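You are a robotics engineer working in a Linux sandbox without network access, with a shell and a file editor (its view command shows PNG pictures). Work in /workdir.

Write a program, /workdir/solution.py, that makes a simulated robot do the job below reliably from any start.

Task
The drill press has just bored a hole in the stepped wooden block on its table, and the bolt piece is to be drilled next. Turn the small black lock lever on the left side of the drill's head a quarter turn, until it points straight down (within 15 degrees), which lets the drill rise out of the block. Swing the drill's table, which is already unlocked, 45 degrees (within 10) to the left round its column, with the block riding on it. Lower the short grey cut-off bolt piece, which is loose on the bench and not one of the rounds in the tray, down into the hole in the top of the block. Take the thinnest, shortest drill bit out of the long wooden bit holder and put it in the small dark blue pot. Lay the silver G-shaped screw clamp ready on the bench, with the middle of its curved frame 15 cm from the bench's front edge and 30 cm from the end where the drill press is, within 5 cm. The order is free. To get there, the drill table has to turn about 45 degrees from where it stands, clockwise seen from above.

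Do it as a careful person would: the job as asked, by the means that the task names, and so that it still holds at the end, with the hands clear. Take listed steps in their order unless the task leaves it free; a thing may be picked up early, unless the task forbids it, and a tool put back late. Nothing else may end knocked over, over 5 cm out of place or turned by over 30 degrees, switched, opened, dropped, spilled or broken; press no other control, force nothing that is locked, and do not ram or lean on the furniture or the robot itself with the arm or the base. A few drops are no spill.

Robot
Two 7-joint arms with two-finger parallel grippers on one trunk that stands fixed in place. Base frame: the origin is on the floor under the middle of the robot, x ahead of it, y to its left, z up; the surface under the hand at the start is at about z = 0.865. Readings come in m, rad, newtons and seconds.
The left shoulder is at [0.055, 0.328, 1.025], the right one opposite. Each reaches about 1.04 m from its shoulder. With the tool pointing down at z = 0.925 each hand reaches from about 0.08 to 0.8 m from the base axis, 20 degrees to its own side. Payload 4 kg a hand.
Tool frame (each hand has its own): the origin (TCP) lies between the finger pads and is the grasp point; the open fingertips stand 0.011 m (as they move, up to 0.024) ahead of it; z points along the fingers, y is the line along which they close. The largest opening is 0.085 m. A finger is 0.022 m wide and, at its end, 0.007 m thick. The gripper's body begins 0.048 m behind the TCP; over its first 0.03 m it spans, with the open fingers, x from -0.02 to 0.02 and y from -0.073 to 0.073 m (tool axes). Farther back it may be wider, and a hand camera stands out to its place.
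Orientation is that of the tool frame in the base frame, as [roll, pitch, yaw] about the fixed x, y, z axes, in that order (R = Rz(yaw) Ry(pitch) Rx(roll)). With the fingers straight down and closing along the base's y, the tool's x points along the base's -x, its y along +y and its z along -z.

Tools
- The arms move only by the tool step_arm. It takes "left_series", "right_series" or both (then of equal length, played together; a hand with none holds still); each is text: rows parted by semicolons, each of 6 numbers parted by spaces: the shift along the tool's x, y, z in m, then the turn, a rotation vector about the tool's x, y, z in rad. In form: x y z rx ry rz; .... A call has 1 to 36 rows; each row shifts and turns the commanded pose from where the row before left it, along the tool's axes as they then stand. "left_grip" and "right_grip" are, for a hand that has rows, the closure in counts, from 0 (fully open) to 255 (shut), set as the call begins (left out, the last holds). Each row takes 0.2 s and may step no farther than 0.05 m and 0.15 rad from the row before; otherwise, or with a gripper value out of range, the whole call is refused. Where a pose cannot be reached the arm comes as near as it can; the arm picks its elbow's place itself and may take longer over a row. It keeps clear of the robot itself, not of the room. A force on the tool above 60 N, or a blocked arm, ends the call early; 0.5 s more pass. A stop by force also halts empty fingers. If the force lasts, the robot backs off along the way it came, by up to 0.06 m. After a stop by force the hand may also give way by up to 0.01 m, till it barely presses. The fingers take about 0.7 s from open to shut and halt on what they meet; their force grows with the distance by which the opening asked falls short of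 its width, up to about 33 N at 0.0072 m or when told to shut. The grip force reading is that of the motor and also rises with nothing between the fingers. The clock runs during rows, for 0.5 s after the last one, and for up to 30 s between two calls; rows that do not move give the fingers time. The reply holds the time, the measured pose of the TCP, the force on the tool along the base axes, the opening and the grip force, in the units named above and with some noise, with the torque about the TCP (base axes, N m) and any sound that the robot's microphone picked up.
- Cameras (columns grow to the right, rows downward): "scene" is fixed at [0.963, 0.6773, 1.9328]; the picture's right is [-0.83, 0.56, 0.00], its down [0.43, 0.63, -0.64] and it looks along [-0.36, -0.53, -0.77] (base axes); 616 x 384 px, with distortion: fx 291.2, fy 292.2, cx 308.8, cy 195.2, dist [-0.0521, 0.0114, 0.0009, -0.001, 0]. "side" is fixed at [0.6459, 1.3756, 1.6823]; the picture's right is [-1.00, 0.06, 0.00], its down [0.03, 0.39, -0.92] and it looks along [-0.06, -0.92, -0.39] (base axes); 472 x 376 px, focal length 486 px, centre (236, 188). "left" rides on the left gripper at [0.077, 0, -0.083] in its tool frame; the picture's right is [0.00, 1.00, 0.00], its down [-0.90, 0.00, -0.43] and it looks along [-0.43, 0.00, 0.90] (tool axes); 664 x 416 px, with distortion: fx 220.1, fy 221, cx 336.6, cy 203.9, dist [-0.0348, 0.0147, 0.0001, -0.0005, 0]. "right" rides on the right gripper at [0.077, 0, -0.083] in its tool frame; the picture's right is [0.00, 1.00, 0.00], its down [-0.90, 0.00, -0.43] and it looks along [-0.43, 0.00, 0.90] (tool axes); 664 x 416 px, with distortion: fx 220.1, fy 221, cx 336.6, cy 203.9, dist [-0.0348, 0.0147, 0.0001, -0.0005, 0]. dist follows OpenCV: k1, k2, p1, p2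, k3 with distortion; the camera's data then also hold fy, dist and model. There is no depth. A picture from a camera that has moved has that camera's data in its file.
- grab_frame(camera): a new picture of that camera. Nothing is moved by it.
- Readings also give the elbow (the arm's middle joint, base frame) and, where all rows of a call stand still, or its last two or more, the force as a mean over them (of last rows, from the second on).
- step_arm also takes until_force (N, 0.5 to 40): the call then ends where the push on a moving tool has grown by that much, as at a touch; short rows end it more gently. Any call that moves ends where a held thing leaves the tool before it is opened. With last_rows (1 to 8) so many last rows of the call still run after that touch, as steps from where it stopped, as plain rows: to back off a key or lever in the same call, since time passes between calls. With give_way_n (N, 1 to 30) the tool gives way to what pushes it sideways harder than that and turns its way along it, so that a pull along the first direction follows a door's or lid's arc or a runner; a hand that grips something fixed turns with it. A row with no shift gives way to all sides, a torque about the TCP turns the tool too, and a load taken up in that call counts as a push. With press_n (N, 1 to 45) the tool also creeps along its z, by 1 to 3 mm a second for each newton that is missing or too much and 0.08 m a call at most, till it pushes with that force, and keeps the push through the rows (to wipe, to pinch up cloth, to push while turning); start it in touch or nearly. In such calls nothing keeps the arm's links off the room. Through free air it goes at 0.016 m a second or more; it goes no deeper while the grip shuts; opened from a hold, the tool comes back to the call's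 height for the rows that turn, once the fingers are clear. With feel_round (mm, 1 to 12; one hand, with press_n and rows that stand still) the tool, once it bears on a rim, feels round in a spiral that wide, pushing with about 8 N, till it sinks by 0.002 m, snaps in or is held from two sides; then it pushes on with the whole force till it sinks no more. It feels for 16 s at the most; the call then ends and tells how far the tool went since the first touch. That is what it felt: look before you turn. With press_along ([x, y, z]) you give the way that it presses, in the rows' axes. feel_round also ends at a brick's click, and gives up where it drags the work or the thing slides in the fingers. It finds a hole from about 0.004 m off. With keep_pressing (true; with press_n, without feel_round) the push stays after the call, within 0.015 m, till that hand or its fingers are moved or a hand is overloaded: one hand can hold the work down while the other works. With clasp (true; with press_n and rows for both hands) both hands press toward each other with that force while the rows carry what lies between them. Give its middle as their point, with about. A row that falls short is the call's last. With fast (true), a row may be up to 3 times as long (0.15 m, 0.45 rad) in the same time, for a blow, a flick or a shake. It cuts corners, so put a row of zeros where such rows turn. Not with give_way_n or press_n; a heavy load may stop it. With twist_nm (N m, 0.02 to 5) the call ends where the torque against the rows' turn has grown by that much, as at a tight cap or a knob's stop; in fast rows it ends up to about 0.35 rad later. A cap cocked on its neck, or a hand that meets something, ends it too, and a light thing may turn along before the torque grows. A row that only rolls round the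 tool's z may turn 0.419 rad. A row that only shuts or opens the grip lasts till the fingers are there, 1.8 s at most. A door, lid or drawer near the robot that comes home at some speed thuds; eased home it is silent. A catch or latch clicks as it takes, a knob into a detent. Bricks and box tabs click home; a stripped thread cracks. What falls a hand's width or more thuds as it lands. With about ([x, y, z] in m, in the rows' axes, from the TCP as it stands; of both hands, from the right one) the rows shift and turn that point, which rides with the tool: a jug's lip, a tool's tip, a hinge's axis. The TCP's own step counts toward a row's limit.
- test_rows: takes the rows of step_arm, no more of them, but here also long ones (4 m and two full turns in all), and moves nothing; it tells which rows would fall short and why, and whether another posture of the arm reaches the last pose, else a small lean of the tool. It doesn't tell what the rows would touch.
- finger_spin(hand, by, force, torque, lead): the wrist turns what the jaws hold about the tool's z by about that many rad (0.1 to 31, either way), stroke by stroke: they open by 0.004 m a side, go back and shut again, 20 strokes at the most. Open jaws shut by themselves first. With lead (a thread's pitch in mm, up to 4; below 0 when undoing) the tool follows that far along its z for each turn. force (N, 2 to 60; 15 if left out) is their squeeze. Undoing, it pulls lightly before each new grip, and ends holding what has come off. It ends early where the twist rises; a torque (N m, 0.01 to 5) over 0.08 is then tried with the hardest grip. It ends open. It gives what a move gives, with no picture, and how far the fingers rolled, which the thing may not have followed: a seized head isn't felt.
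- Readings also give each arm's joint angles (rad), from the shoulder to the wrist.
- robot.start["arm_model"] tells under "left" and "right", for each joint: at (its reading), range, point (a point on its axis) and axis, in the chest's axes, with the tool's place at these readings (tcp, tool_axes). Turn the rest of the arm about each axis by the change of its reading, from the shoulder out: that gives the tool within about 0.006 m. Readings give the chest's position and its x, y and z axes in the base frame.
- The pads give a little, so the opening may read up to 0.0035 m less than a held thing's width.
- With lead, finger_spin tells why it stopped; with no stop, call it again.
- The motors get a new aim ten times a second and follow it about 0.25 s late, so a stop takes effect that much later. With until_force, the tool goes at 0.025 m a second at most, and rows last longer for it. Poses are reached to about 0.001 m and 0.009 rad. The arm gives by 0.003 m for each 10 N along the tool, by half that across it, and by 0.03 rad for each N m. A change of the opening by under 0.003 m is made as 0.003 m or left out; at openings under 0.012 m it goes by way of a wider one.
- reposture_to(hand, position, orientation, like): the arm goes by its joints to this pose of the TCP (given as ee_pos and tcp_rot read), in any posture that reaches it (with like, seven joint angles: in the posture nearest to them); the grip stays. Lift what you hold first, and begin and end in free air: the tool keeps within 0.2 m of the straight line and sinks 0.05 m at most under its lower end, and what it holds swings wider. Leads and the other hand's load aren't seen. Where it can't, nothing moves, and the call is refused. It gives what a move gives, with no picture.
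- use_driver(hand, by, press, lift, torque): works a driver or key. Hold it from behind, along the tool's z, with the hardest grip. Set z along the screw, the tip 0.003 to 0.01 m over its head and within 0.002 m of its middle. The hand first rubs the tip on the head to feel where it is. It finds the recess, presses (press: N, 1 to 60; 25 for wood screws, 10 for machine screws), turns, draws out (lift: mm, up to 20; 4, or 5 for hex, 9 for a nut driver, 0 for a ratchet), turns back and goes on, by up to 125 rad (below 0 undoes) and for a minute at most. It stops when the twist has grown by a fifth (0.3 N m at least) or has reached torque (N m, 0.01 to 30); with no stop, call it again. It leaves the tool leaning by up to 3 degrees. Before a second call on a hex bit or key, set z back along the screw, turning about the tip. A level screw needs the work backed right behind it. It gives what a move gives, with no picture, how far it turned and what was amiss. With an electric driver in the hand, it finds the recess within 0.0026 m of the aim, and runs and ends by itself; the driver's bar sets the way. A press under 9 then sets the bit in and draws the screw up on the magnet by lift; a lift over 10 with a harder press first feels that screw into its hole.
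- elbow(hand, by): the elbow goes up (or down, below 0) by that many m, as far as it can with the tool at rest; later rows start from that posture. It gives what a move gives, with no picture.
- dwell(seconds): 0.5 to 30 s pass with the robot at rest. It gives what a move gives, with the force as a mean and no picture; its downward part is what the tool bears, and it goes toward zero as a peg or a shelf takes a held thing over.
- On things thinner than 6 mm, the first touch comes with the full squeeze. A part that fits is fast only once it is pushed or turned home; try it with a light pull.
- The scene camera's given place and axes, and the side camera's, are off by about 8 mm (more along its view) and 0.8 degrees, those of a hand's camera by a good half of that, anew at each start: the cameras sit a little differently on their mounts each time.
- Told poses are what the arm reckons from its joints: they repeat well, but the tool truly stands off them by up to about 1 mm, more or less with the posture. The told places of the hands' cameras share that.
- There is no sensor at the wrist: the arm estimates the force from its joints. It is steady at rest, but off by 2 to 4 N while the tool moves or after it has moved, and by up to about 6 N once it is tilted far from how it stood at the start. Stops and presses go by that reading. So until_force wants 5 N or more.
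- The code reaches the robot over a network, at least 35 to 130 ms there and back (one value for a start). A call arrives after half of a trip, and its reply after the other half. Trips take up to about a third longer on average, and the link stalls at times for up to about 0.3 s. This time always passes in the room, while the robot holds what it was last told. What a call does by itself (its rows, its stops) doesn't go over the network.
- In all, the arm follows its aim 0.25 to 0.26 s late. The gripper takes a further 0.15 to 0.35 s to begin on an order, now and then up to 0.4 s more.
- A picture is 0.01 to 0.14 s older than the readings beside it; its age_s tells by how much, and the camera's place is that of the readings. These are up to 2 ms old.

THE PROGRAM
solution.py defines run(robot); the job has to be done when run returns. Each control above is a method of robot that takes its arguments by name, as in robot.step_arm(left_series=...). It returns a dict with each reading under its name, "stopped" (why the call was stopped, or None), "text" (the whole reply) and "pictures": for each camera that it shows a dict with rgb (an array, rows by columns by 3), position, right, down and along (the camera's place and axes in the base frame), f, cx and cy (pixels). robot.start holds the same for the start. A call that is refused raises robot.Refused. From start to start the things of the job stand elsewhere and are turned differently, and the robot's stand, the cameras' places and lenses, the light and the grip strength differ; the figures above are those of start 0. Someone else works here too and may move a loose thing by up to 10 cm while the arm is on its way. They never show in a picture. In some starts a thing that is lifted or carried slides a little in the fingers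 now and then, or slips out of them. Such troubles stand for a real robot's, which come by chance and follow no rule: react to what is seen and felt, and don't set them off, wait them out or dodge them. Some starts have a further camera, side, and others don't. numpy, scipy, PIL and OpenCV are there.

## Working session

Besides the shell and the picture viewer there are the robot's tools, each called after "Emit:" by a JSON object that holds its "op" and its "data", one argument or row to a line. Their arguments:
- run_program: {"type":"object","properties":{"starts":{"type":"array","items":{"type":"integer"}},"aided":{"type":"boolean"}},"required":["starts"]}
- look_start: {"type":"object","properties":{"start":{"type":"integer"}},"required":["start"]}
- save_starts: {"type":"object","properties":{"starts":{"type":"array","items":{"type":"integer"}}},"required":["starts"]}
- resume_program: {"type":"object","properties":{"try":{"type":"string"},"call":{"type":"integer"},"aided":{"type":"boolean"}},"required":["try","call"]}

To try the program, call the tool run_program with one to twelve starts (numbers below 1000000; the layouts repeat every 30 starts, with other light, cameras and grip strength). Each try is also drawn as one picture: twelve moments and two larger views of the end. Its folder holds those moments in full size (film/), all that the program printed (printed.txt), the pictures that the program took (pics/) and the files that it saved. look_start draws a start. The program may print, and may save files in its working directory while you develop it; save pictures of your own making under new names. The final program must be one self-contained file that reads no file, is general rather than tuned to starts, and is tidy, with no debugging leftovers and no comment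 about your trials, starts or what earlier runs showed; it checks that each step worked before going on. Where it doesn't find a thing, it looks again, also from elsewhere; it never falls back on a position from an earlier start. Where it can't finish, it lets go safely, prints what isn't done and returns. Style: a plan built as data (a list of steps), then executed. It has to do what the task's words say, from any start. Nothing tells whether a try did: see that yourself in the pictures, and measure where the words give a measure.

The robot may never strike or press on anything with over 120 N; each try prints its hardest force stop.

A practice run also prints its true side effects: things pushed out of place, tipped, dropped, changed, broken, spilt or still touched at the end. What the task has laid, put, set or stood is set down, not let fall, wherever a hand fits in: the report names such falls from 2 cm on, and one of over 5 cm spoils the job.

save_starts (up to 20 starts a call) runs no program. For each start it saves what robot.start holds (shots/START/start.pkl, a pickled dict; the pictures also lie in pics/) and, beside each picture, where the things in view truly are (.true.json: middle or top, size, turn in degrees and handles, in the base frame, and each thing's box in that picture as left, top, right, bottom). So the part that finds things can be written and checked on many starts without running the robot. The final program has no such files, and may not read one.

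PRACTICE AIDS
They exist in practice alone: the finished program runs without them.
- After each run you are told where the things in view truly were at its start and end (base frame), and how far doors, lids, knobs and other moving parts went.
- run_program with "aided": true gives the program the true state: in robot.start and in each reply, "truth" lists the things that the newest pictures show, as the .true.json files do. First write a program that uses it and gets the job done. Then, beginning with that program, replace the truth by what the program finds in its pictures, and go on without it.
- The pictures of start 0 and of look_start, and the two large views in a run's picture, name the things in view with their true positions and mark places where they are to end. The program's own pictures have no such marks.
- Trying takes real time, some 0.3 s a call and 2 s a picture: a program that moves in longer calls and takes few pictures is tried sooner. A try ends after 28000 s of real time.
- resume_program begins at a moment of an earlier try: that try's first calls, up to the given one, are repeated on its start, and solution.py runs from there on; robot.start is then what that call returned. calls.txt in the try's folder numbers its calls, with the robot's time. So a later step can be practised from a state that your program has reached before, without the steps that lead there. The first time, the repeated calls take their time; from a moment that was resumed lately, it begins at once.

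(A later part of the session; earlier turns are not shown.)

Emit:
{"op": "run_program", "data": {
  "starts": [1,2,3,4,5,6],
  "aided": true
}}

```text
start 1: the program ran to its end; ended at 343 s after 176 calls; force stops 0; side effects: rusty screw clamp was let fall 4 cm into its place; picture: runs/015_start1/film.png
truly, at the start (base frame, m): quill lock lever middle [0.66, -0.353, 1.272], turned to 90.0 degrees (shut 0.0, open 90.0); drill table middle [0.726, -0.397, 0.978], turned to 0.0 degrees (shut 0.0, open 60.0); cut-off bolt piece middle [0.391, -0.286, 0.878], turned 153.0 degrees; holding block bore top [0.702, -0.411, 1.009], turned -90.0 degrees; dip pot middle [0.867, -0.11, 0.89], turned -57.0 degrees; rusty screw clamp middle [0.602, 0.045, 0.877], turned -90.0 degrees; workbench top [0.7, 0.44, 0.865], turned -90.0 degrees; chuck sleeve middle [0.702, -0.411, 1.155], turned to 0.0 degrees (shut -290.0, open 700.0); vice screw middle [0.62, 0.269, 0.908], turned to -0.0 degrees (shut -4200.0, open 3540.0); 9.5 mm drill bit middle [0.702, -0.411, 1.089], turned -90.0 degrees; vice jaw middle [0.62, 0.36, 0.897], slid to -0.0 (shut -0.035, open 0.03); chuck collar middle [0.702, -0.411, 1.179], turned to -0.0 degrees (shut 0.0, open 360.0); drill vice middle [0.62, 0.347, 0.893], turned -90.0 degrees; split holding block middle [0.702, -0.405, 1.01], turned -90.0 degrees; quill middle [0.702, -0.411, 1.256], slid to -0.0 (shut -0.036, open 0.014); middle bench drawer middle [0.451, 0.37, 0.743], slid to 0.0 (shut 0.0, open 0.34)
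truly, at the end (base frame, m): quill lock lever middle [0.685, -0.351, 1.247], turned to -0.0 degrees (shut 0.0, open 90.0); drill table middle [0.758, -0.323, 0.978], turned to 45.0 degrees (shut 0.0, open 60.0); holding block bore top [0.731, -0.319, 1.009], turned -135.0 degrees; dip pot middle [0.867, -0.11, 0.89], turned -57.0 degrees; rusty screw clamp middle [0.606, 0.049, 0.877], turned -94.0 degrees; workbench top [0.7, 0.44, 0.865], turned -90.0 degrees; pine offcut middle [0.6, 0.59, 0.875], turned -78.0 degrees; feed handle middle [0.742, -0.493, 1.298], turned to -121.3 degrees (shut -122.0, open 48.0); chuck sleeve middle [0.702, -0.411, 1.191], turned to 0.0 degrees (shut -290.0, open 700.0); chuck collar middle [0.702, -0.411, 1.215], turned to -0.0 degrees (shut 0.0, open 360.0); 9.5 mm drill bit middle [0.702, -0.411, 1.125], turned -90.0 degrees; pine packer middle [0.69, 0.58, 0.881], turned -98.0 degrees; quill middle [0.702, -0.411, 1.292], slid to -0.036 (shut -0.036, open 0.014); hammer middle [0.64, 0.81, 0.881], turned 0.0 degrees; hand brush middle [0.68, 0.97, 0.904], turned 0.0 degrees
truly, parts that move: quill lock lever turns from 0 (shut) to 90 (open) degrees: 90 at the start, -0 to 90 on the way, -0 at the end; drill table turns from 0 (shut) to 60 (open) degrees: 0 at the start, 0 to 45 on the way, 45 at the end; chuck sleeve turns from -290 (shut) to 700 (open) degrees: 0 at the start, 0 to 0 on the way, 0 at the end; vice screw turns from -4200 (shut) to 3540 (open) degrees: -0 at the start, -0 to -0 on the way, -0 at the end; vice jaw slides from -35 (shut) to 30 (open) mm: -0 at the start, -0 to -0 on the way, -0 at the end; chuck collar turns from 0 (shut) to 360 (open) degrees: -0 at the start, -0 to -0 on the way, -0 at the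 end; quill slides from -36 (shut) to 14 (open) mm: -0 at the start, -36 to -0 on the way, -36 at the end; middle bench drawer slides from 0 (shut) to 340 (open) mm: 0 at the start, 0 to 0 on the way, 0 at the end
move_clamp TROUBLE the left hand fell short of a pose (stopped in row 1 (left hand): the held thing left the tool; the commanded pose is now the measured one)
clamp_is_laid False

start 2: the program ran to its end; ended at 303 s after 139 calls; force stops 0; side effects: none; picture: runs/015_start2/film.png
truly, at the start (base frame, m): quill lock lever middle [0.61, -0.203, 1.272], turned to 90.0 degrees (shut 0.0, open 90.0); drill table middle [0.676, -0.247, 0.978], turned to 0.0 degrees (shut 0.0, open 60.0); cut-off bolt piece middle [0.277, -0.092, 0.878], turned -39.0 degrees; holding block bore top [0.652, -0.261, 1.009], turned -90.0 degrees; dip pot middle [1.003, 0.131, 0.89], turned -140.0 degrees; rusty screw clamp middle [0.552, 0.195, 0.877], turned -90.0 degrees; workbench top [0.65, 0.59, 0.865], turned -90.0 degrees; stop button middle [0.592, -0.285, 1.289], slid to -0.0 (shut 0.0, open 0.004); start button middle [0.589, -0.247, 1.289], slid to -0.0 (shut 0.0, open 0.004); chuck sleeve middle [0.652, -0.261, 1.155], turned to 0.0 degrees (shut -290.0, open 700.0); speed dial middle [0.582, -0.267, 1.319], turned to -0.0 degrees (shut 0.0, open 220.0); 9.5 mm drill bit middle [0.652, -0.261, 1.089], turned -90.0 degrees; chuck collar middle [0.652, -0.261, 1.179], turned to -0.0 degrees (shut 0.0, open 360.0); vice screw middle [0.57, 0.419, 0.908], turned to -0.0 degrees (shut -4200.0, open 3540.0); quill middle [0.652, -0.261, 1.256], slid to -0.0 (shut -0.036, open 0.014); split holding block middle [0.652, -0.255, 1.01],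 turned -90.0 degrees
truly, at the end (base frame, m): quill lock lever middle [0.635, -0.201, 1.247], turned to -0.0 degrees (shut 0.0, open 90.0); drill table middle [0.709, -0.173, 0.978], turned to 45.6 degrees (shut 0.0, open 60.0); cut-off bolt piece middle [0.287, -0.075, 0.87], turned -27.0 degrees; holding block bore top [0.683, -0.165, 1.009], turned -136.0 degrees; dip pot middle [1.003, 0.131, 0.89], turned -140.0 degrees; rusty screw clamp middle [0.343, -0.032, 0.877], turned -91.0 degrees; workbench top [0.65, 0.59, 0.865], turned -90.0 degrees; pine offcut middle [0.55, 0.74, 0.875], turned -78.0 degrees; vice jaw middle [0.57, 0.51, 0.897], slid to -0.0 (shut -0.035, open 0.03); drill vice middle [0.57, 0.497, 0.893], turned -90.0 degrees; vice screw middle [0.57, 0.419, 0.908], turned to -0.0 degrees (shut -4200.0, open 3540.0); pine packer middle [0.64, 0.73, 0.881], turned -98.0 degrees; middle bench drawer middle [0.401, 0.52, 0.743], slid to 0.0 (shut 0.0, open 0.34)
truly, parts that move: quill lock lever turns from 0 (shut) to 90 (open) degrees: 90 at the start, -0 to 90 on the way, -0 at the end; drill table turns from 0 (shut) to 60 (open) degrees: 0 at the start, 0 to 45.6 on the way, 45.6 at the end; stop button slides from 0 (shut) to 4 (open) mm: -0 at the start, -0 to -0 on the way, -0 at the end; start button slides from 0 (shut) to 4 (open) mm: -0 at the start, -0 to -0 on the way, -0 at the end; chuck sleeve turns from -290 (shut) to 700 (open) degrees: 0 at the start, 0 to 0 on the way, 0 at the end; speed dial turns from 0 (shut) to 220 (open) degrees: -0 at the start, -0 to -0 on the way, -0 at the end; chuck collar turns from 0 (shut) to 360 (open) degrees: -0 at the start, -0 to -0 on the way, -0 at the end; vice screw turns from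 -4200 (shut) to 3540 (open) degrees: -0 at the start, -0 to -0 on the way, -0 at the end
insert_bolt TROUBLE the left arm finds no clear way
move_bit TROUBLE the left arm finds no clear way

start 3: the program ran to its end; ended at 316 s after 148 calls; force stops 0; side effects: bit was dropped, not set down; picture: runs/015_start3/film.png
truly, at the start (base frame, m): quill lock lever middle [0.61, -0.303, 1.272], turned to 90.0 degrees (shut 0.0, open 90.0); drill table middle [0.676, -0.347, 0.978], turned to 0.0 degrees (shut 0.0, open 60.0); cut-off bolt piece middle [0.431, -0.237, 0.878], turned -132.0 degrees; holding block bore top [0.652, -0.361, 1.009], turned -90.0 degrees; 3 mm drill bit middle [0.91, 0.386, 0.903], turned 30.0 degrees; dip pot middle [1.015, 0.078, 0.89], turned 41.0 degrees; rusty screw clamp middle [0.552, 0.095, 0.877], turned -90.0 degrees; workbench top [0.65, 0.49, 0.865], turned -90.0 degrees; start button middle [0.589, -0.347, 1.289], slid to -0.0 (shut 0.0, open 0.004); chuck sleeve middle [0.652, -0.361, 1.155], turned to 0.0 degrees (shut -290.0, open 700.0); 9.5 mm drill bit middle [0.652, -0.361, 1.089], turned -90.0 degrees; chuck collar middle [0.652, -0.361, 1.179], turned to -0.0 degrees (shut 0.0, open 360.0); speed dial middle [0.582, -0.367, 1.319], turned to -0.0 degrees (shut 0.0, open 220.0); vice screw middle [0.57, 0.319, 0.908], turned to -0.0 degrees (shut -4200.0, open 3540.0); split holding block middle [0.652, -0.355, 1.01], turned -90.0 degrees; quill middle [0.652, -0.361, 1.256], slid to -0.0 (shut -0.036, open 0.014)
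truly, at the end (base frame, m): quill lock lever middle [0.635, -0.301, 1.247], turned to -0.0 degrees (shut 0.0, open 90.0); drill table middle [0.709, -0.273, 0.978], turned to 45.4 degrees (shut 0.0, open 60.0); holding block bore top [0.679, -0.264, 1.009], turned -136.0 degrees; dip pot middle [1.015, 0.078, 0.89], turned 41.0 degrees; rusty screw clamp middle [0.609, 0.111, 0.877], turned -111.0 degrees; feed handle middle [0.692, -0.443, 1.298], turned to -121.3 degrees (shut -122.0, open 48.0); speed dial middle [0.582, -0.367, 1.319], turned to -0.0 degrees (shut 0.0, open 220.0); chuck sleeve middle [0.652, -0.361, 1.191], turned to 0.0 degrees (shut -290.0, open 700.0); chuck collar middle [0.652, -0.361, 1.215], turned to -0.0 degrees (shut 0.0, open 360.0); start button middle [0.589, -0.347, 1.289], slid to -0.0 (shut 0.0, open 0.004); 9.5 mm drill bit middle [0.652, -0.361, 1.125], turned -90.0 degrees; quill middle [0.652, -0.361, 1.292], slid to -0.036 (shut -0.036, open 0.014); vice jaw middle [0.57, 0.41, 0.897], slid to -0.0 (shut -0.035, open 0.03); drill vice middle [0.57, 0.397, 0.893], turned -90.0 degrees
truly, parts that move: quill lock lever turns from 0 (shut) to 90 (open) degrees: 90 at the start, -0 to 90 on the way, -0 at the end; drill table turns from 0 (shut) to 60 (open) degrees: 0 at the start, 0 to 45.4 on the way, 45.4 at the end; start button slides from 0 (shut) to 4 (open) mm: -0 at the start, -0 to -0 on the way, -0 at the end; chuck sleeve turns from -290 (shut) to 700 (open) degrees: 0 at the start, 0 to 0 on the way, 0 at the end; chuck collar turns from 0 (shut) to 360 (open) degrees: -0 at the start, -0 to -0 on the way, -0 at the end; speed dial turns from 0 (shut) to 220 (open) degrees: -0 at the start, -0 to -0 on the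 way, -0 at the end; vice screw turns from -4200 (shut) to 3540 (open) degrees: -0 at the start, -0 to -0 on the way, -0 at the end; quill slides from -36 (shut) to 14 (open) mm: -0 at the start, -36 to -0 on the way, -36 at the end
move_bit TROUBLE the left arm finds no clear way
move_clamp TROUBLE the left hand fell short of a pose (out of reach)
clamp_is_laid False
clear_hands TROUBLE the left hand fell short of a pose (out of reach)

start 4: the program ran to its end; ended at 429 s after 238 calls; force stops 0; side effects: bit is still touched; picture: runs/015_start4/film.png
truly, at the start (base frame, m): quill lock lever middle [0.61, -0.403, 1.272], turned to 90.0 degrees (shut 0.0, open 90.0); drill table middle [0.676, -0.447, 0.978], turned to 0.0 degrees (shut 0.0, open 60.0); cut-off bolt piece middle [0.495, -0.114, 0.878], turned -68.0 degrees; holding block bore top [0.652, -0.461, 1.009], turned -90.0 degrees; dip pot middle [0.98, -0.066, 0.89], turned 177.0 degrees; rusty screw clamp middle [0.552, -0.005, 0.877], turned -90.0 degrees; workbench top [0.65, 0.39, 0.865], turned -90.0 degrees; start button middle [0.589, -0.447, 1.289], slid to -0.0 (shut 0.0, open 0.004); vice jaw middle [0.57, 0.31, 0.897], slid to -0.0 (shut -0.035, open 0.03); chuck sleeve middle [0.652, -0.461, 1.155], turned to 0.0 degrees (shut -290.0, open 700.0); 9.5 mm drill bit middle [0.652, -0.461, 1.089], turned -90.0 degrees; stop button middle [0.592, -0.485, 1.289], slid to -0.0 (shut 0.0, open 0.004); chuck collar middle [0.652, -0.461, 1.179], turned to -0.0 degrees (shut 0.0, open 360.0); speed dial middle [0.582, -0.467, 1.319], turned to -0.0 degrees (shut 0.0, open 220.0); vice screw middle [0.57, 0.219, 0.908], turned to -0.0 degrees (shut -4200.0, open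 3540.0); drill vice middle [0.57, 0.297, 0.893], turned -90.0 degrees
truly, at the end (base frame, m): quill lock lever middle [0.635, -0.401, 1.247], turned to -0.0 degrees (shut 0.0, open 90.0); drill table middle [0.708, -0.374, 0.978], turned to 44.7 degrees (shut 0.0, open 60.0); cut-off bolt piece middle [0.679, -0.364, 1.023], turned -94.0 degrees; holding block bore top [0.679, -0.363, 1.009], turned -135.0 degrees; 3 mm drill bit middle [0.437, 0.71, 1.135], turned 102.0 degrees; dip pot middle [0.98, -0.066, 0.89], turned 177.0 degrees; rusty screw clamp middle [0.491, -0.051, 0.877], turned -78.0 degrees; workbench top [0.65, 0.39, 0.865], turned -90.0 degrees; stop button middle [0.592, -0.485, 1.289], slid to -0.0 (shut 0.0, open 0.004); speed dial middle [0.582, -0.467, 1.319], turned to -0.0 degrees (shut 0.0, open 220.0); start button middle [0.589, -0.447, 1.289], slid to -0.0 (shut 0.0, open 0.004); chuck sleeve middle [0.652, -0.461, 1.191], turned to 0.0 degrees (shut -290.0, open 700.0); chuck collar middle [0.652, -0.461, 1.215], turned to -0.0 degrees (shut 0.0, open 360.0); 9.5 mm drill bit middle [0.652, -0.461, 1.125], turned -90.0 degrees; quill middle [0.652, -0.461, 1.292], slid to -0.036 (shut -0.036, open 0.014); feed handle middle [0.692, -0.543, 1.298], turned to -121.3 degrees (shut -122.0, open 48.0)
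truly, parts that move: quill lock lever turns from 0 (shut) to 90 (open) degrees: 90 at the start, -0 to 90 on the way, -0 at the end; drill table turns from 0 (shut) to 60 (open) degrees: 0 at the start, 0 to 44.7 on the way, 44.7 at the end; start button slides from 0 (shut) to 4 (open) mm: -0 at the start, -0 to -0 on the way, -0 at the end; vice jaw slides from -35 (shut) to 30 (open) mm: -0 at the start, -0 to -0 on the way, -0 at the end; chuck sleeve turns from -290 (shut) to 700 (open) degrees: 0 at the start, 0 to 0 on the way, 0 at the end; stop button slides from 0 (shut) to 4 (open) mm: -0 at the start, -0 to -0 on the way, -0 at the end; chuck collar turns from 0 (shut) to 360 (open) degrees: -0 at the start, -0 to -0 on the way, -0 at the end; speed dial turns from 0 (shut) to 220 (open) degrees: -0 at the start, -0 to -0 on the way, -0 at the end
measure_table TROUBLE the left arm finds no clear way
move_bit TROUBLE the pot does not stay where it was seen
move_clamp TROUBLE the fingers missed the clamp
clamp_is_laid False

start 5: the program ran to its end; ended at 296 s after 138 calls; force stops 0; side effects: none; picture: runs/015_start5/film.png
truly, at the start (base frame, m): quill lock lever middle [0.66, -0.353, 1.272], turned to 90.0 degrees (shut 0.0, open 90.0); drill table middle [0.726, -0.397, 0.978], turned to 0.0 degrees (shut 0.0, open 60.0); cut-off bolt piece middle [0.514, -0.117, 0.878], turned -27.0 degrees; holding block bore top [0.702, -0.411, 1.009], turned -90.0 degrees; dip pot middle [0.884, 0.259, 0.89], turned 27.0 degrees; rusty screw clamp middle [0.602, 0.045, 0.877], turned -90.0 degrees; workbench top [0.7, 0.44, 0.865], turned -90.0 degrees; start button middle [0.639, -0.397, 1.289], slid to -0.0 (shut 0.0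, open 0.004); stop button middle [0.642, -0.435, 1.289], slid to -0.0 (shut 0.0, open 0.004); speed dial middle [0.632, -0.417, 1.319], turned to -0.0 degrees (shut 0.0, open 220.0); chuck sleeve middle [0.702, -0.411, 1.155], turned to 0.0 degrees (shut -290.0, open 700.0); vice screw middle [0.62, 0.269, 0.908], turned to -0.0 degrees (shut -4200.0, open 3540.0); 9.5 mm drill bit middle [0.702, -0.411, 1.089], turned -90.0 degrees; vice jaw middle [0.62, 0.36, 0.897], slid to -0.0 (shut -0.035, open 0.03); chuck collar middle [0.702, -0.411, 1.179], turned to -0.0 degrees (shut 0.0, open 360.0); drill vice middle [0.62, 0.347, 0.893], turned -90.0 degrees
truly, at the end (base frame, m): quill lock lever middle [0.685, -0.351, 1.247], turned to -0.0 degrees (shut 0.0, open 90.0); drill table middle [0.759, -0.323, 0.978], turned to 45.6 degrees (shut 0.0, open 60.0); cut-off bolt piece middle [0.514, -0.117, 0.878], turned -27.0 degrees; holding block bore top [0.733, -0.315, 1.009], turned -136.0 degrees; dip pot middle [0.884, 0.259, 0.89], turned 27.0 degrees; rusty screw clamp middle [0.582, 0.148, 0.877], turned -69.0 degrees; workbench top [0.7, 0.44, 0.865], turned -90.0 degrees; pine offcut middle [0.6, 0.59, 0.875], turned -78.0 degrees; stop button middle [0.642, -0.435, 1.289], slid to -0.0 (shut 0.0, open 0.004); speed dial middle [0.632, -0.417, 1.319], turned to -0.0 degrees (shut 0.0, open 220.0); start button middle [0.639, -0.397, 1.289], slid to -0.0 (shut 0.0, open 0.004); pine packer middle [0.69, 0.58, 0.881], turned -98.0 degrees; chuck sleeve middle [0.702, -0.411, 1.191], turned to 0.0 degrees (shut -290.0, open 700.0); chuck collar middle [0.702, -0.411, 1.215], turned to -0.0 degrees (shut 0.0, open 360.0); 9.5 mm drill bit middle [0.702, -0.411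, 1.125], turned -90.0 degrees; feed handle middle [0.742, -0.493, 1.298], turned to -121.3 degrees (shut -122.0, open 48.0)
truly, parts that move: quill lock lever turns from 0 (shut) to 90 (open) degrees: 90 at the start, -0 to 90 on the way, -0 at the end; drill table turns from 0 (shut) to 60 (open) degrees: 0 at the start, 0 to 45.6 on the way, 45.6 at the end; start button slides from 0 (shut) to 4 (open) mm: -0 at the start, -0 to -0 on the way, -0 at the end; stop button slides from 0 (shut) to 4 (open) mm: -0 at the start, -0 to -0 on the way, -0 at the end; speed dial turns from 0 (shut) to 220 (open) degrees: -0 at the start, -0 to -0 on the way, -0 at the end; chuck sleeve turns from -290 (shut) to 700 (open) degrees: 0 at the start, 0 to 0 on the way, 0 at the end; vice screw turns from -4200 (shut) to 3540 (open) degrees: -0 at the start, -0 to -0 on the way, -0 at the end; vice jaw slides from -35 (shut) to 30 (open) mm: -0 at the start, -0 to -0 on the way, -0 at the end
clear TROUBLE neither arm finds a clear way
insert_bolt TROUBLE neither arm finds a clear way
move_clamp TROUBLE the left hand fell short of a pose (out of reach)
clamp_is_laid False
clear_hands TROUBLE the left hand fell short of a pose (out of reach)

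start 6: the program ran to its end; ended at 336 s after 161 calls; force stops 0; side effects: none; picture: runs/015_start6/film.png
truly, at the start (base frame, m): quill lock lever middle [0.61, -0.203, 1.272], turned to 90.0 degrees (shut 0.0, open 90.0); drill table middle [0.676, -0.247, 0.978], turned to 0.0 degrees (shut 0.0, open 60.0); cut-off bolt piece middle [0.451, 0.116, 0.878], turned 17.0 degrees; holding block bore top [0.652, -0.261, 1.009], turned -90.0 degrees; 3 mm drill bit middle [0.91, 0.486, 0.903], turned 30.0 degrees; dip pot middle [1.034, 0.134, 0.89], turned 57.0 degrees; rusty screw clamp middle [0.552, 0.195, 0.877], turned -90.0 degrees; workbench top [0.65, 0.59, 0.865], turned -90.0 degrees; stop button middle [0.592, -0.285, 1.289], slid to -0.0 (shut 0.0, open 0.004); start button middle [0.589, -0.247, 1.289], slid to -0.0 (shut 0.0, open 0.004); chuck sleeve middle [0.652, -0.261, 1.155], turned to 0.0 degrees (shut -290.0, open 700.0); speed dial middle [0.582, -0.267, 1.319], turned to -0.0 degrees (shut 0.0, open 220.0); 9.5 mm drill bit middle [0.652, -0.261, 1.089], turned -90.0 degrees; chuck collar middle [0.652, -0.261, 1.179], turned to -0.0 degrees (shut 0.0, open 360.0); vice screw middle [0.57, 0.419, 0.908], turned to -0.0 degrees (shut -4200.0, open 3540.0); quill middle [0.652, -0.261, 1.256], slid to -0.0 (shut -0.036, open 0.014)
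truly, at the end (base frame, m): quill lock lever middle [0.635, -0.201, 1.247], turned to -0.0 degrees (shut 0.0, open 90.0); drill table middle [0.708, -0.174, 0.978], turned to 44.5 degrees (shut 0.0, open 60.0); cut-off bolt piece middle [0.451, 0.116, 0.878], turned 17.0 degrees; holding block bore top [0.681, -0.167, 1.009], turned -135.0 degrees; dip pot middle [1.034, 0.134, 0.89], turned 57.0 degrees; rusty screw clamp middle [0.341, -0.034, 0.877], turned -90.0 degrees; workbench top [0.65, 0.59, 0.865], turned -90.0 degrees; pine offcut middle [0.55, 0.74, 0.875], turned -78.0 degrees; vice jaw middle [0.57, 0.51, 0.897], slid to -0.0 (shut -0.035, open 0.03); drill vice middle [0.57, 0.497, 0.893], turned -90.0 degrees; vice screw middle [0.57, 0.419, 0.908], turned to -0.0 degrees (shut -4200.0, open 3540.0); pine packer middle [0.64, 0.73, 0.881], turned -98.0 degrees; middle bench drawer middle [0.401, 0.52, 0.743], slid to 0.0 (shut 0.0, open 0.34)
truly, parts that move: quill lock lever turns from 0 (shut) to 90 (open) degrees: 90 at the start, -0 to 90 on the way, -0 at the end; drill table turns from 0 (shut) to 60 (open) degrees: 0 at the start, 0 to 44.5 on the way, 44.5 at the end; stop button slides from 0 (shut) to 4 (open) mm: -0 at the start, -0 to -0 on the way, -0 at the end; start button slides from 0 (shut) to 4 (open) mm: -0 at the start, -0 to -0 on the way, -0 at the end; chuck sleeve turns from -290 (shut) to 700 (open) degrees: 0 at the start, 0 to 0 on the way, 0 at the end; speed dial turns from 0 (shut) to 220 (open) degrees: -0 at the start, -0 to -0 on the way, -0 at the end; chuck collar turns from 0 (shut) to 360 (open) degrees: -0 at the start, -0 to -0 on the way, -0 at the end; vice screw turns from -4200 (shut) to 3540 (open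) degrees: -0 at the start, -0 to -0 on the way, -0 at the end
insert_bolt TROUBLE the right arm was stopped: stopped (right hand): the arm was blocked (hand on something outside); the commanded pose is now the measured one
move_bit TROUBLE the left hand fell short of a pose (out of reach)
```

```bash
cd /workdir && for n in 1 2 3 4 5 6; do echo "## $n"; grep -E "HELD|MOVED|TROUBLE|left the tool|blocked" runs/015_start$n/log.txt | cut -c1-150 | awk '{k=$3 $4 $5 $6 $7 $8 $9 $10; if (k!=p) print; p=k}' | head -32; done
```

```text
## 1
[68 174s]   MOVED block [ 0.702 -0.411  1.009] -> [ 0.722 -0.33   1.009] tilt None yaw -127.0
[69 175s]   MOVED block [ 0.722 -0.33   1.009] -> [ 0.732 -0.316  1.009] tilt None yaw -135.0
[88 204s]   HELD bolt [-11.  -1.  24.] tilt 1 yaw 153.0 w 0.0092
[90 206s]   HELD bolt [-11.  -1.  25.] tilt 1 yaw 153.0 w 0.0092
[94 212s]   HELD bolt [-10.   1.  25.] tilt 1 yaw -161.0 w 0.0092
[96 213s]   HELD bolt [-9.  1. 25.] tilt 0 yaw -161.0 w 0.0092
[98 216s]   HELD bolt [-9.  1. 25.] tilt 1 yaw -161.0 w 0.0092
[100 217s]   HELD bolt [-10.   1.  25.] tilt 1 yaw -161.0 w 0.0092
[102 228s]   HELD bolt [-10.  -0.  25.] tilt 0 yaw -162.0 w 0.0092
[104 229s]   MOVED bolt [ 0.732 -0.318  1.034] -> [ 0.732 -0.319  1.023] tilt 0 yaw -163.0
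[130 279s]   HELD bit [-15.   0.  27.] tilt 179 yaw 33.0 w 0.0027
[134 284s]   HELD bit [-15.  -0.  27.] tilt 179 yaw 33.0 w 0.0027
[137 285s]   HELD bit [-14.  -0.  26.] tilt 179 yaw 33.0 w 0.0027
[138 286s]   HELD bit [-16.   0.  27.] tilt 179 yaw 33.0 w 0.0027
[140 292s]   HELD bit [-16.   1.  27.] tilt 179 yaw 33.0 w 0.0027
[141 292s]   HELD bit [-15.  -0.  26.] tilt 179 yaw 33.0 w 0.0027
[142 297s]   HELD bit [-15.   0.  27.] tilt 179 yaw 3.0 w 0.0027
[146 301s]   HELD bit [-15.  -0.  27.] tilt 179 yaw 3.0 w 0.0027
[147 301s]   HELD bit [-16.  -0.  27.] tilt 179 yaw 3.0 w 0.0027
[148 304s]   HELD bit [-15.  -0.  28.] tilt 179 yaw 3.0 w 0.0027
[149 304s]   HELD bit [-16.   0.  27.] tilt 179 yaw 3.0 w 0.0027
[150 306s]   HELD bit [-16.  -0.  27.] tilt 179 yaw 3.0 w 0.0027
[152 308s]   MOVED bit [ 0.867 -0.109  0.909] -> [ 0.854 -0.108  0.897] tilt 155 yaw 3.0
[167 327s]   HELD clamp [-10.  37.  16.] tilt 0 yaw -90.0 w 0.0248
[169 329s] step l [0.6384 0.0381 0.9406] F [-0.4 -0.9  1.2] w 0.0000 f16  stopped in row 5 (left hand): the held thing left the tool; the commanded po
[169 329s]   HELD clamp [-26.  33.  59.] tilt 0 yaw -94.0 w 0.0000
[171 330s]   HELD clamp [-26.  32.  59.] tilt 0 yaw -94.0 w 0.0000
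[173 337s] step l [0.6254 0.0248 0.9407] F [-1.8  0.8  1.4] w 0.0000 f15  stopped in row 1 (left hand): the held thing left the tool; the commanded po
[173 337s]   HELD clamp [-39.  20.  55.] tilt 0 yaw -94.0 w 0.0000
[174 337s] TROUBLE the left hand fell short of a pose (stopped in row 1 (left hand): the held thing left the tool; the commanded pose is now the measu
## 2
[72 174s]   MOVED block [ 0.652 -0.261  1.009] -> [ 0.673 -0.178  1.009] tilt None yaw -128.0
[73 175s]   MOVED block [ 0.673 -0.178  1.009] -> [ 0.683 -0.165  1.009] tilt None yaw -136.0
[94 220s]   HELD bolt [-10.   0.  25.] tilt 1 yaw -39.0 w 0.0093
[95 220s]   HELD bolt [-11.   0.  25.] tilt 1 yaw -39.0 w 0.0093
[96 222s]   HELD bolt [-11.   1.  25.] tilt 1 yaw -39.0 w 0.0093
[97 222s] TROUBLE the left arm finds no clear way
[98 225s]   MOVED bolt [ 0.277 -0.093  0.929] -> [ 0.287 -0.075  0.87 ] tilt 90 yaw -27.0
[111 252s] TROUBLE the left arm finds no clear way
[117 266s]   HELD clamp [ 14. -37.  15.] tilt 0 yaw -90.0 w 0.0249
[119 267s]   HELD clamp [ 14. -37.  15.] tilt 2 yaw -91.0 w 0.0249
[123 278s]   HELD clamp [ 15. -38.  16.] tilt 2 yaw -90.0 w 0.0249
[125 279s]   HELD clamp [ 15. -37.  16.] tilt 2 yaw -90.0 w 0.0249
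[126 279s]   HELD clamp [ 15. -38.  16.] tilt 2 yaw -90.0 w 0.0249
[127 281s]   HELD clamp [ 15. -37.  16.] tilt 0 yaw -91.0 w 0.0249
## 3
[72 178s]   MOVED block [ 0.652 -0.361  1.009] -> [ 0.672 -0.279  1.009] tilt None yaw -128.0
[73 179s]   MOVED block [ 0.672 -0.279  1.009] -> [ 0.682 -0.266  1.009] tilt None yaw -135.0
[94 220s]   HELD bolt [-12.   1.  26.] tilt 1 yaw -132.0 w 0.0092
[96 222s]   HELD bolt [-12.   0.  26.] tilt 1 yaw -132.0 w 0.0092
[98 226s]   HELD bolt [-13.  -0.  27.] tilt 0 yaw -132.0 w 0.0092
[99 226s]   HELD bolt [-12.   0.  27.] tilt 0 yaw -132.0 w 0.0092
[100 228s]   HELD bolt [-13.   1.  26.] tilt 0 yaw -117.0 w 0.0092
[102 230s]   HELD bolt [-13.   0.  27.] tilt 0 yaw -117.0 w 0.0092
[104 232s]   HELD bolt [-13.  -0.  27.] tilt 0 yaw -117.0 w 0.0092
[108 247s]   HELD bolt [-12.   0.  27.] tilt 0 yaw -116.0 w 0.0092
[109 247s]   HELD bolt [-12.   0.  27.] tilt 1 yaw -116.0 w 0.0092
[110 248s]   MOVED bolt [ 0.679 -0.265  1.031] -> [ 0.679 -0.264  1.023] tilt 0 yaw -122.0
[133 287s]   HELD bit [-16.   1.  27.] tilt 180 yaw 30.0 w 0.0027
[137 293s]   HELD bit [-16.  -0.  27.] tilt 179 yaw 30.0 w 0.0027
[139 294s]   HELD bit [-16.   0.  26.] tilt 179 yaw 30.0 w 0.0027
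[142 295s] TROUBLE the left arm finds no clear way
[143 301s]   MOVED bit [0.909 0.386 0.973] -> [0.971 0.383 0.87 ] tilt 83 yaw 97.0
[147 310s]   MOVED clamp [0.552 0.095 0.877] -> [0.606 0.1   0.877] tilt 0 yaw -102.0
[147 310s] TROUBLE the left hand fell short of a pose (out of reach)
[148 316s]   MOVED clamp [0.606 0.1   0.877] -> [0.609 0.111 0.877] tilt 0 yaw -111.0
[148 316s] TROUBLE the left hand fell short of a pose (out of reach)
## 4
[61 145s] TROUBLE the left arm finds no clear way
[69 159s]   HELD bolt [-9. -1. 26.] tilt 1 yaw -68.0 w 0.0097
[71 161s]   HELD bolt [-10.  -1.  26.] tilt 1 yaw -68.0 w 0.0097
[72 161s]   HELD bolt [-9. -1. 27.] tilt 1 yaw -68.0 w 0.0097
[73 166s]   HELD bolt [-9. -1. 26.] tilt 0 yaw -68.0 w 0.0097
[75 168s]   HELD bolt [-9. -1. 27.] tilt 1 yaw -68.0 w 0.0097
[76 168s]   HELD bolt [-9. -2. 27.] tilt 1 yaw -68.0 w 0.0097
[77 170s]   HELD bolt [-8. -0. 26.] tilt 0 yaw -68.0 w 0.0097
[90 203s]   MOVED block [ 0.652 -0.461  1.009] -> [ 0.672 -0.38   1.009] tilt None yaw -127.0
[91 205s]   MOVED block [ 0.672 -0.38   1.009] -> [ 0.681 -0.367  1.009] tilt None yaw -135.0
[108 231s]   HELD bolt [-10.  -1.  25.] tilt 0 yaw -68.0 w 0.0094
[111 233s]   HELD bolt [-11.  -1.  26.] tilt 0 yaw -68.0 w 0.0094
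[112 237s]   HELD bolt [-11.  -0.  25.] tilt 0 yaw -68.0 w 0.0094
[114 241s]   HELD bolt [-10.   0.  25.] tilt 0 yaw -98.0 w 0.0094
[118 245s]   HELD bolt [-10.  -0.  25.] tilt 0 yaw -98.0 w 0.0094
[120 247s]   HELD bolt [-10.   0.  26.] tilt 0 yaw -98.0 w 0.0094
[122 258s]   HELD bolt [-10.  -1.  25.] tilt 1 yaw -96.0 w 0.0094
[123 258s]   HELD bolt [-10.   0.  25.] tilt 1 yaw -96.0 w 0.0094
[124 260s]   MOVED bolt [ 0.679 -0.363  1.04 ] -> [ 0.679 -0.364  1.023] tilt 0 yaw -94.0
[151 318s]   HELD bit [-17.  -1.  26.] tilt 180 yaw 30.0 w 0.0029
[161 329s]   HELD bit [-17.  -1.  25.] tilt 159 yaw 35.0 w 0.0029
[162 329s]   HELD bit [-16.  -0.  25.] tilt 159 yaw 35.0 w 0.0029
[163 332s]   HELD bit [-18.  -1.  26.] tilt 141 yaw 19.0 w 0.0029
[166 336s]   HELD bit [-19.  -2.  27.] tilt 157 yaw 71.0 w 0.0029
[168 337s]   HELD bit [-18.  -2.  27.] tilt 157 yaw 71.0 w 0.0029
[170 340s]   HELD bit [-19.  -2.  27.] tilt 173 yaw 67.0 w 0.0029
[174 343s]   HELD bit [-18.  -1.  27.] tilt 174 yaw 38.0 w 0.0029
[175 343s]   HELD bit [-18.  -2.  26.] tilt 174 yaw 38.0 w 0.0029
[176 344s]   HELD bit [-19.  -1.  28.] tilt 174 yaw 38.0 w 0.0029
[178 349s]   HELD bit [-19.  -1.  27.] tilt 174 yaw 38.0 w 0.0029
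[180 353s]   HELD bit [-20.  -2.  28.] tilt 155 yaw 64.0 w 0.0029
[184 355s]   HELD bit [-19.  -2.  29.] tilt 171 yaw 60.0 w 0.0029
## 5
[61 142s] TROUBLE neither arm finds a clear way
[68 173s]   MOVED block [ 0.702 -0.411  1.009] -> [ 0.722 -0.329  1.009] tilt None yaw -128.0
[69 176s]   MOVED block [ 0.722 -0.329  1.009] -> [ 0.733 -0.315  1.009] tilt None yaw -136.0
[79 191s] TROUBLE neither arm finds a clear way
[103 241s]   HELD bit [-16.   1.  26.] tilt 179 yaw 34.0 w 0.0027
[107 246s]   HELD bit [-16.   0.  27.] tilt 179 yaw 35.0 w 0.0027
[109 247s]   HELD bit [-16.   1.  26.] tilt 179 yaw 35.0 w 0.0027
[110 247s]   HELD bit [-16.   0.  25.] tilt 179 yaw 35.0 w 0.0027
[111 249s]   HELD bit [-17.   1.  26.] tilt 179 yaw 35.0 w 0.0027
[113 258s]   HELD bit [-16.   1.  26.] tilt 179 yaw 30.0 w 0.0027
[123 270s]   MOVED bit [0.884 0.261 0.91 ] -> [0.883 0.258 0.9  ] tilt 175 yaw 29.0
[124 271s]   MOVED bit [0.883 0.258 0.9  ] -> [0.872 0.255 0.897] tilt 155 yaw 30.0
[137 290s]   MOVED clamp [0.602 0.045 0.877] -> [0.592 0.116 0.879] tilt 3 yaw -72.0
[137 290s] TROUBLE the left hand fell short of a pose (out of reach)
[138 296s]   MOVED clamp [0.592 0.116 0.879] -> [0.582 0.148 0.877] tilt 0 yaw -69.0
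[138 296s] TROUBLE the left hand fell short of a pose (out of reach)
## 6
[72 178s]   MOVED block [ 0.652 -0.261  1.009] -> [ 0.672 -0.18   1.009] tilt None yaw -127.0
[73 180s]   MOVED block [ 0.672 -0.18   1.009] -> [ 0.681 -0.167  1.009] tilt None yaw -135.0
[84 204s] repo r [ 0.5877 -0.1572  1.413 ] F [ 1.8  2.6 -1. ] w 0.0860 f0  stopped (right hand): the arm was blocked (hand on something outside); the 
[84 204s] TROUBLE the right arm was stopped: stopped (right hand): the arm was blocked (hand on something outside); the commanded pose is now the meas
[109 257s]   HELD bit [-16.  -1.  26.] tilt 180 yaw 32.0 w 0.0028
[113 262s]   HELD bit [-17.  -1.  27.] tilt 179 yaw 32.0 w 0.0028
[116 263s]   HELD bit [-16.  -2.  26.] tilt 179 yaw 32.0 w 0.0028
[117 264s]   HELD bit [-17.  -1.  26.] tilt 179 yaw 32.0 w 0.0028
[119 272s]   HELD bit [-16.  -0.  27.] tilt 179 yaw 62.0 w 0.0028
[120 272s]   HELD bit [-16.  -1.  28.] tilt 179 yaw 62.0 w 0.0028
[121 274s]   HELD bit [-16.  -1.  27.] tilt 179 yaw 62.0 w 0.0028
[123 277s]   HELD bit [-17.  -1.  27.] tilt 179 yaw 62.0 w 0.0028
[125 278s]   HELD bit [-16.  -1.  27.] tilt 178 yaw 61.0 w 0.0028
[130 283s]   MOVED bit [0.854 0.82  0.962] -> [0.932 0.774 0.875] tilt 88 yaw 44.0
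[131 284s]   MOVED bit [0.932 0.774 0.875] -> [0.929 0.777 0.866] tilt 90 yaw 43.0
[131 284s] TROUBLE the left hand fell short of a pose (out of reach)
[137 299s]   HELD clamp [-15.  37.  15.] tilt 0 yaw -90.0 w 0.0248
[139 301s]   HELD clamp [-16.  38.  15.] tilt 1 yaw -90.0 w 0.0248
[140 301s]   HELD clamp [-16.  37.  15.] tilt 1 yaw -90.0 w 0.0248
[141 302s]   HELD clamp [-16.  37.  16.] tilt 1 yaw -90.0 w 0.0248
[143 309s]   HELD clamp [-15.  37.  15.] tilt 1 yaw -90.0 w 0.0248
[145 314s]   HELD clamp [-15.  36.  16.] tilt 1 yaw -90.0 w 0.0248
[146 314s]   HELD clamp [-16.  36.  16.] tilt 1 yaw -90.0 w 0.0248
[147 315s]   HELD clamp [-16.  37.  16.] tilt 1 yaw -90.0 w 0.0248
[149 317s]   HELD clamp [-15.  37.  16.] tilt 0 yaw -90.0 w 0.0248
```

```bash
cd /workdir && show(){ echo "## $1"; awk -v a=$2 -v b=$3 '{n=substr($1,2)+0; if(n>=a&&n<=b) print}' runs/015_start$1/log.txt | grep -v -E "HELD|  fit |note (block|table)" | cut -c1-170; }; show 2 88 111; show 3 140 148; show 4 56 61
```

```text
## 2
[88 212s] step l [ 0.2695 -0.0561  0.9687] F [ 0.4 -0.6  0.6] w 0.0351 f0   
[90 213s] look insert_bolt/pick_bolt/close_in
[90 213s]   sightings bolt n=1 0.31@[ 0.278 -0.091] cpu0.1
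[90 213s]   note bolt [ 0.2777 -0.0914  0.865 ] 0.0 0 err [0.7 0.6] true [ 0.277 -0.092  0.878] yaw -39.0 tilt 0 cpu0.0
[91 216s] step l [ 0.2771 -0.0897  0.9055] F [-1.2 -0.2 -0.5] w 0.0351 f0   
[93 217s] look insert_bolt/pick_bolt
[93 217s]   sightings bolt n=1 0.14@[ 0.277 -0.091] cpu0.1
[94 220s] step l [ 0.2776 -0.0909  0.9057] F [-1.8 -0.4 -0.7] w 0.0093 f25 {'left_grip': 255}  
[96 222s] step l [ 0.277  -0.0905  0.9559] F [ 0.1 -1.6 -0.1] w 0.0093 f26   
[97 222s]   rank l 72 ways NONE cpu0.6
[97 222s]   rank l 24 ways NONE cpu0.1
[97 222s]   rank l 24 ways NONE cpu0.1
[97 222s]   rank l 24 ways NONE cpu0.1
[97 222s] TROUBLE the left arm finds no clear way
[97 222s] ===== move_bit
[97 222s]   rank l 112 ways cost 1.44 direct True az -180 p 30 cpu0.2
[97 222s]   rank r 112 ways cost 5.05 direct False az -145 p 18 cpu0.1
[98 225s] step l [ 0.2771 -0.0905  0.9556] F [ 0.2 -1.5 -0.1] w 0.0852 f0 {'left_grip': 0}  
[98 225s]   MOVED bolt [ 0.277 -0.093  0.929] -> [ 0.287 -0.075  0.87 ] tilt 90 yaw -27.0
[98 225s]   rank l 112 ways cost 0.36 direct True az -170 p 48 cpu0.2
[99 230s] step l [0.9028 0.1124 1.0203] F [ 0.1 -0.8  0.7] w 0.0852 f0   
[101 231s] look move_bit/seek/views_of
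[101 231s]   rank l 112 ways cost 1.18 direct True az 146 p 48 cpu0.2
[102 234s] step l [0.9    0.2013 1.0718] F [ 0.7 -0.7  0.8] w 0.0852 f0   
[104 235s] look move_bit/seek/views_of
[104 235s]   sightings pot n=2 0.21@[1.004 0.132] -0.01@[1.083 0.027] -0.01@[1.086 0.025] cpu0.6
[104 235s]   note pot [1.0037 0.1323 0.865 ] 0.0 0 err [0.7 1.3] true [1.003 0.131 0.89 ] yaw -140.0 tilt 0 cpu0.0
[104 235s]   rank l 112 ways cost 1.28 direct True az -158 p 36 cpu0.3
[105 239s] step l [0.7936 0.3072 1.0076] F [0.7 0.3 1.6] w 0.0852 f0   
[107 240s] look move_bit/see_holder
[107 240s]   rank l 112 ways cost 0.74 direct True az 162 p 28 cpu0.3
[108 244s] step l [0.7801 0.3965 0.9919] F [0.4 0.1 1.1] w 0.0852 f0   
[110 245s] look move_bit/see_holder
[110 245s]   sightings holder n=2 0.12@[0.91  0.487] -0.17@[0.934 0.612] -0.18@[0.736 0.458] cpu3.4
[110 245s]   note holder [0.9097 0.4871 0.865 ] 0.0 0 err [-0.3  1.1] true [0.91  0.486 0.903] yaw 30.0 tilt 180 cpu0.0
[110 245s]   note bit [0.9097 0.4871 0.873 ] 0.0 0 err [-0.3  1.1] true [0.91  0.486 0.903] yaw 30.0 tilt 180 cpu0.0
[111 252s] step l [0.7797 0.3962 0.9915] F [0.1 0.  0.5] w 0.0225 f0 {'left_grip': 189}  
[111 252s]   rank l 36 ways NONE cpu0.3
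[111 252s]   rank l 36 ways NONE cpu0.3
[111 252s]   rank l 36 ways NONE cpu0.3
[111 252s] TROUBLE the left arm finds no clear way
[111 252s] ===== move_clamp
[111 252s]   rank l 6 ways cost 0.61 direct True az -91 p 90 cpu0.3
[111 252s]   rank l 6 ways cost 0.62 direct True az 89 p 90 cpu0.2
[111 252s]   rank r 6 ways cost 1.16 direct True az -91 p 60 cpu0.1
[111 252s]   rank r 6 ways cost 0.24 direct True az -91 p 90 cpu0.2
## 3
[142 295s] look move_bit
[142 295s]   rank l 156 ways NONE cpu1.3
[142 295s]   rank l 52 ways NONE cpu0.2
[142 295s]   rank l 52 ways NONE cpu0.2
[142 295s]   rank l 52 ways NONE cpu0.2
[142 295s] TROUBLE the left arm finds no clear way
[142 295s] ===== move_clamp
[142 295s]   rank l 6 ways cost 0.44 direct True az 89 p 90 cpu0.3
[142 295s]   rank l 6 ways cost 0.40 direct True az 89 p 90 cpu0.2
[142 295s]   rank r 6 ways cost 1.26 direct True az -91 p 60 cpu0.2
[142 295s]   rank r 6 ways cost 0.32 direct True az -91 p 90 cpu0.2
[143 301s] step l [0.9003 0.3865 1.0028] F [ 2.7 -0.6  1.9] w 0.0500 f0 {'left_grip': 105}  
[143 301s]   MOVED bit [0.909 0.386 0.973] -> [0.971 0.383 0.87 ] tilt 83 yaw 97.0
[143 301s]   rank l 6 ways cost 0.44 direct True az 89 p 90 cpu0.3
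[144 306s] step l [0.5923 0.0743 1.0017] F [ 1.4 -2.4 -1.6] w 0.0500 f0   
[146 307s] look move_clamp/close_in
[146 307s]   sightings clamp n=1 0.07@[0.551 0.102] cpu0.2
[146 307s]   note clamp [0.5512 0.1016 0.865 ] 0.4 0 err [-0.8  6.6] true [0.552 0.095 0.877] yaw -90.0 tilt 0 cpu0.0
[147 310s] step l [0.5867 0.0793 0.9022] F [-4.9 -2.6 15.4] w 0.0520 f6   
[147 310s]   MOVED clamp [0.552 0.095 0.877] -> [0.606 0.1   0.877] tilt 0 yaw -102.0
[147 310s] TROUBLE the left hand fell short of a pose (out of reach)
[147 310s] ===== clamp_is_laid
[147 310s] ===== clear_hands
[147 310s]   rank l 16 ways cost 0.47 direct True az -130 p 70 cpu0.2
[148 316s] step l [0.4433 0.7206 1.1663] F [ 0.5 -1.7 -1.1] w 0.0500 f0   
[148 316s]   MOVED clamp [0.606 0.1   0.877] -> [0.609 0.111 0.877] tilt 0 yaw -111.0
[148 316s] TROUBLE the left hand fell short of a pose (out of reach)
## 4
[56 138s] step l [ 0.6033 -0.2928  1.2527] F [-0.3 -0.5  0.7] w 0.0850 f0   
[58 139s] look lever_is_down/see_head
[58 139s]   note head [ 0.6331 -0.395   1.27  ] 3.9 0 true pivot [0.635, -0.412, 1.272] now -0.0 cpu0.0
[58 139s]   note head [ 0.6345 -0.4009  1.2723] 5.0 0 true pivot [0.635, -0.412, 1.272] now -0.0 cpu0.0
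[58 139s]   see_head lever 90 collar -0.057 cpu4.6
[58 139s] ===== measure_table
[58 139s]   rank l 112 ways cost 0.71 direct True az 145 p 40 cpu0.1
[58 139s]   rank r 112 ways cost 0.69 direct True az 145 p 40 cpu0.2
[58 139s]   rank l 112 ways cost 1.09 direct True az 160 p 30 cpu0.2
[59 144s] step l [ 0.5365 -0.4049  1.109 ] F [-0.9  1.2 -1.5] w 0.0850 f0   
[61 145s] look measure_table/see_table
[61 145s]   rank l 112 ways NONE cpu0.1
[61 145s]   rank l 112 ways NONE cpu0.1
[61 145s]   rank l 112 ways NONE cpu0.1
[61 145s] TROUBLE the left arm finds no clear way
[61 145s] ===== clear
[61 145s]   rank r 48 ways NONE cpu0.3
[61 145s]   rank l 48 ways cost 2.38 direct True az -180 p 50 cpu0.3
[61 145s]   rank r 48 ways cost 3.00 direct True az -180 p 50 cpu0.4
```

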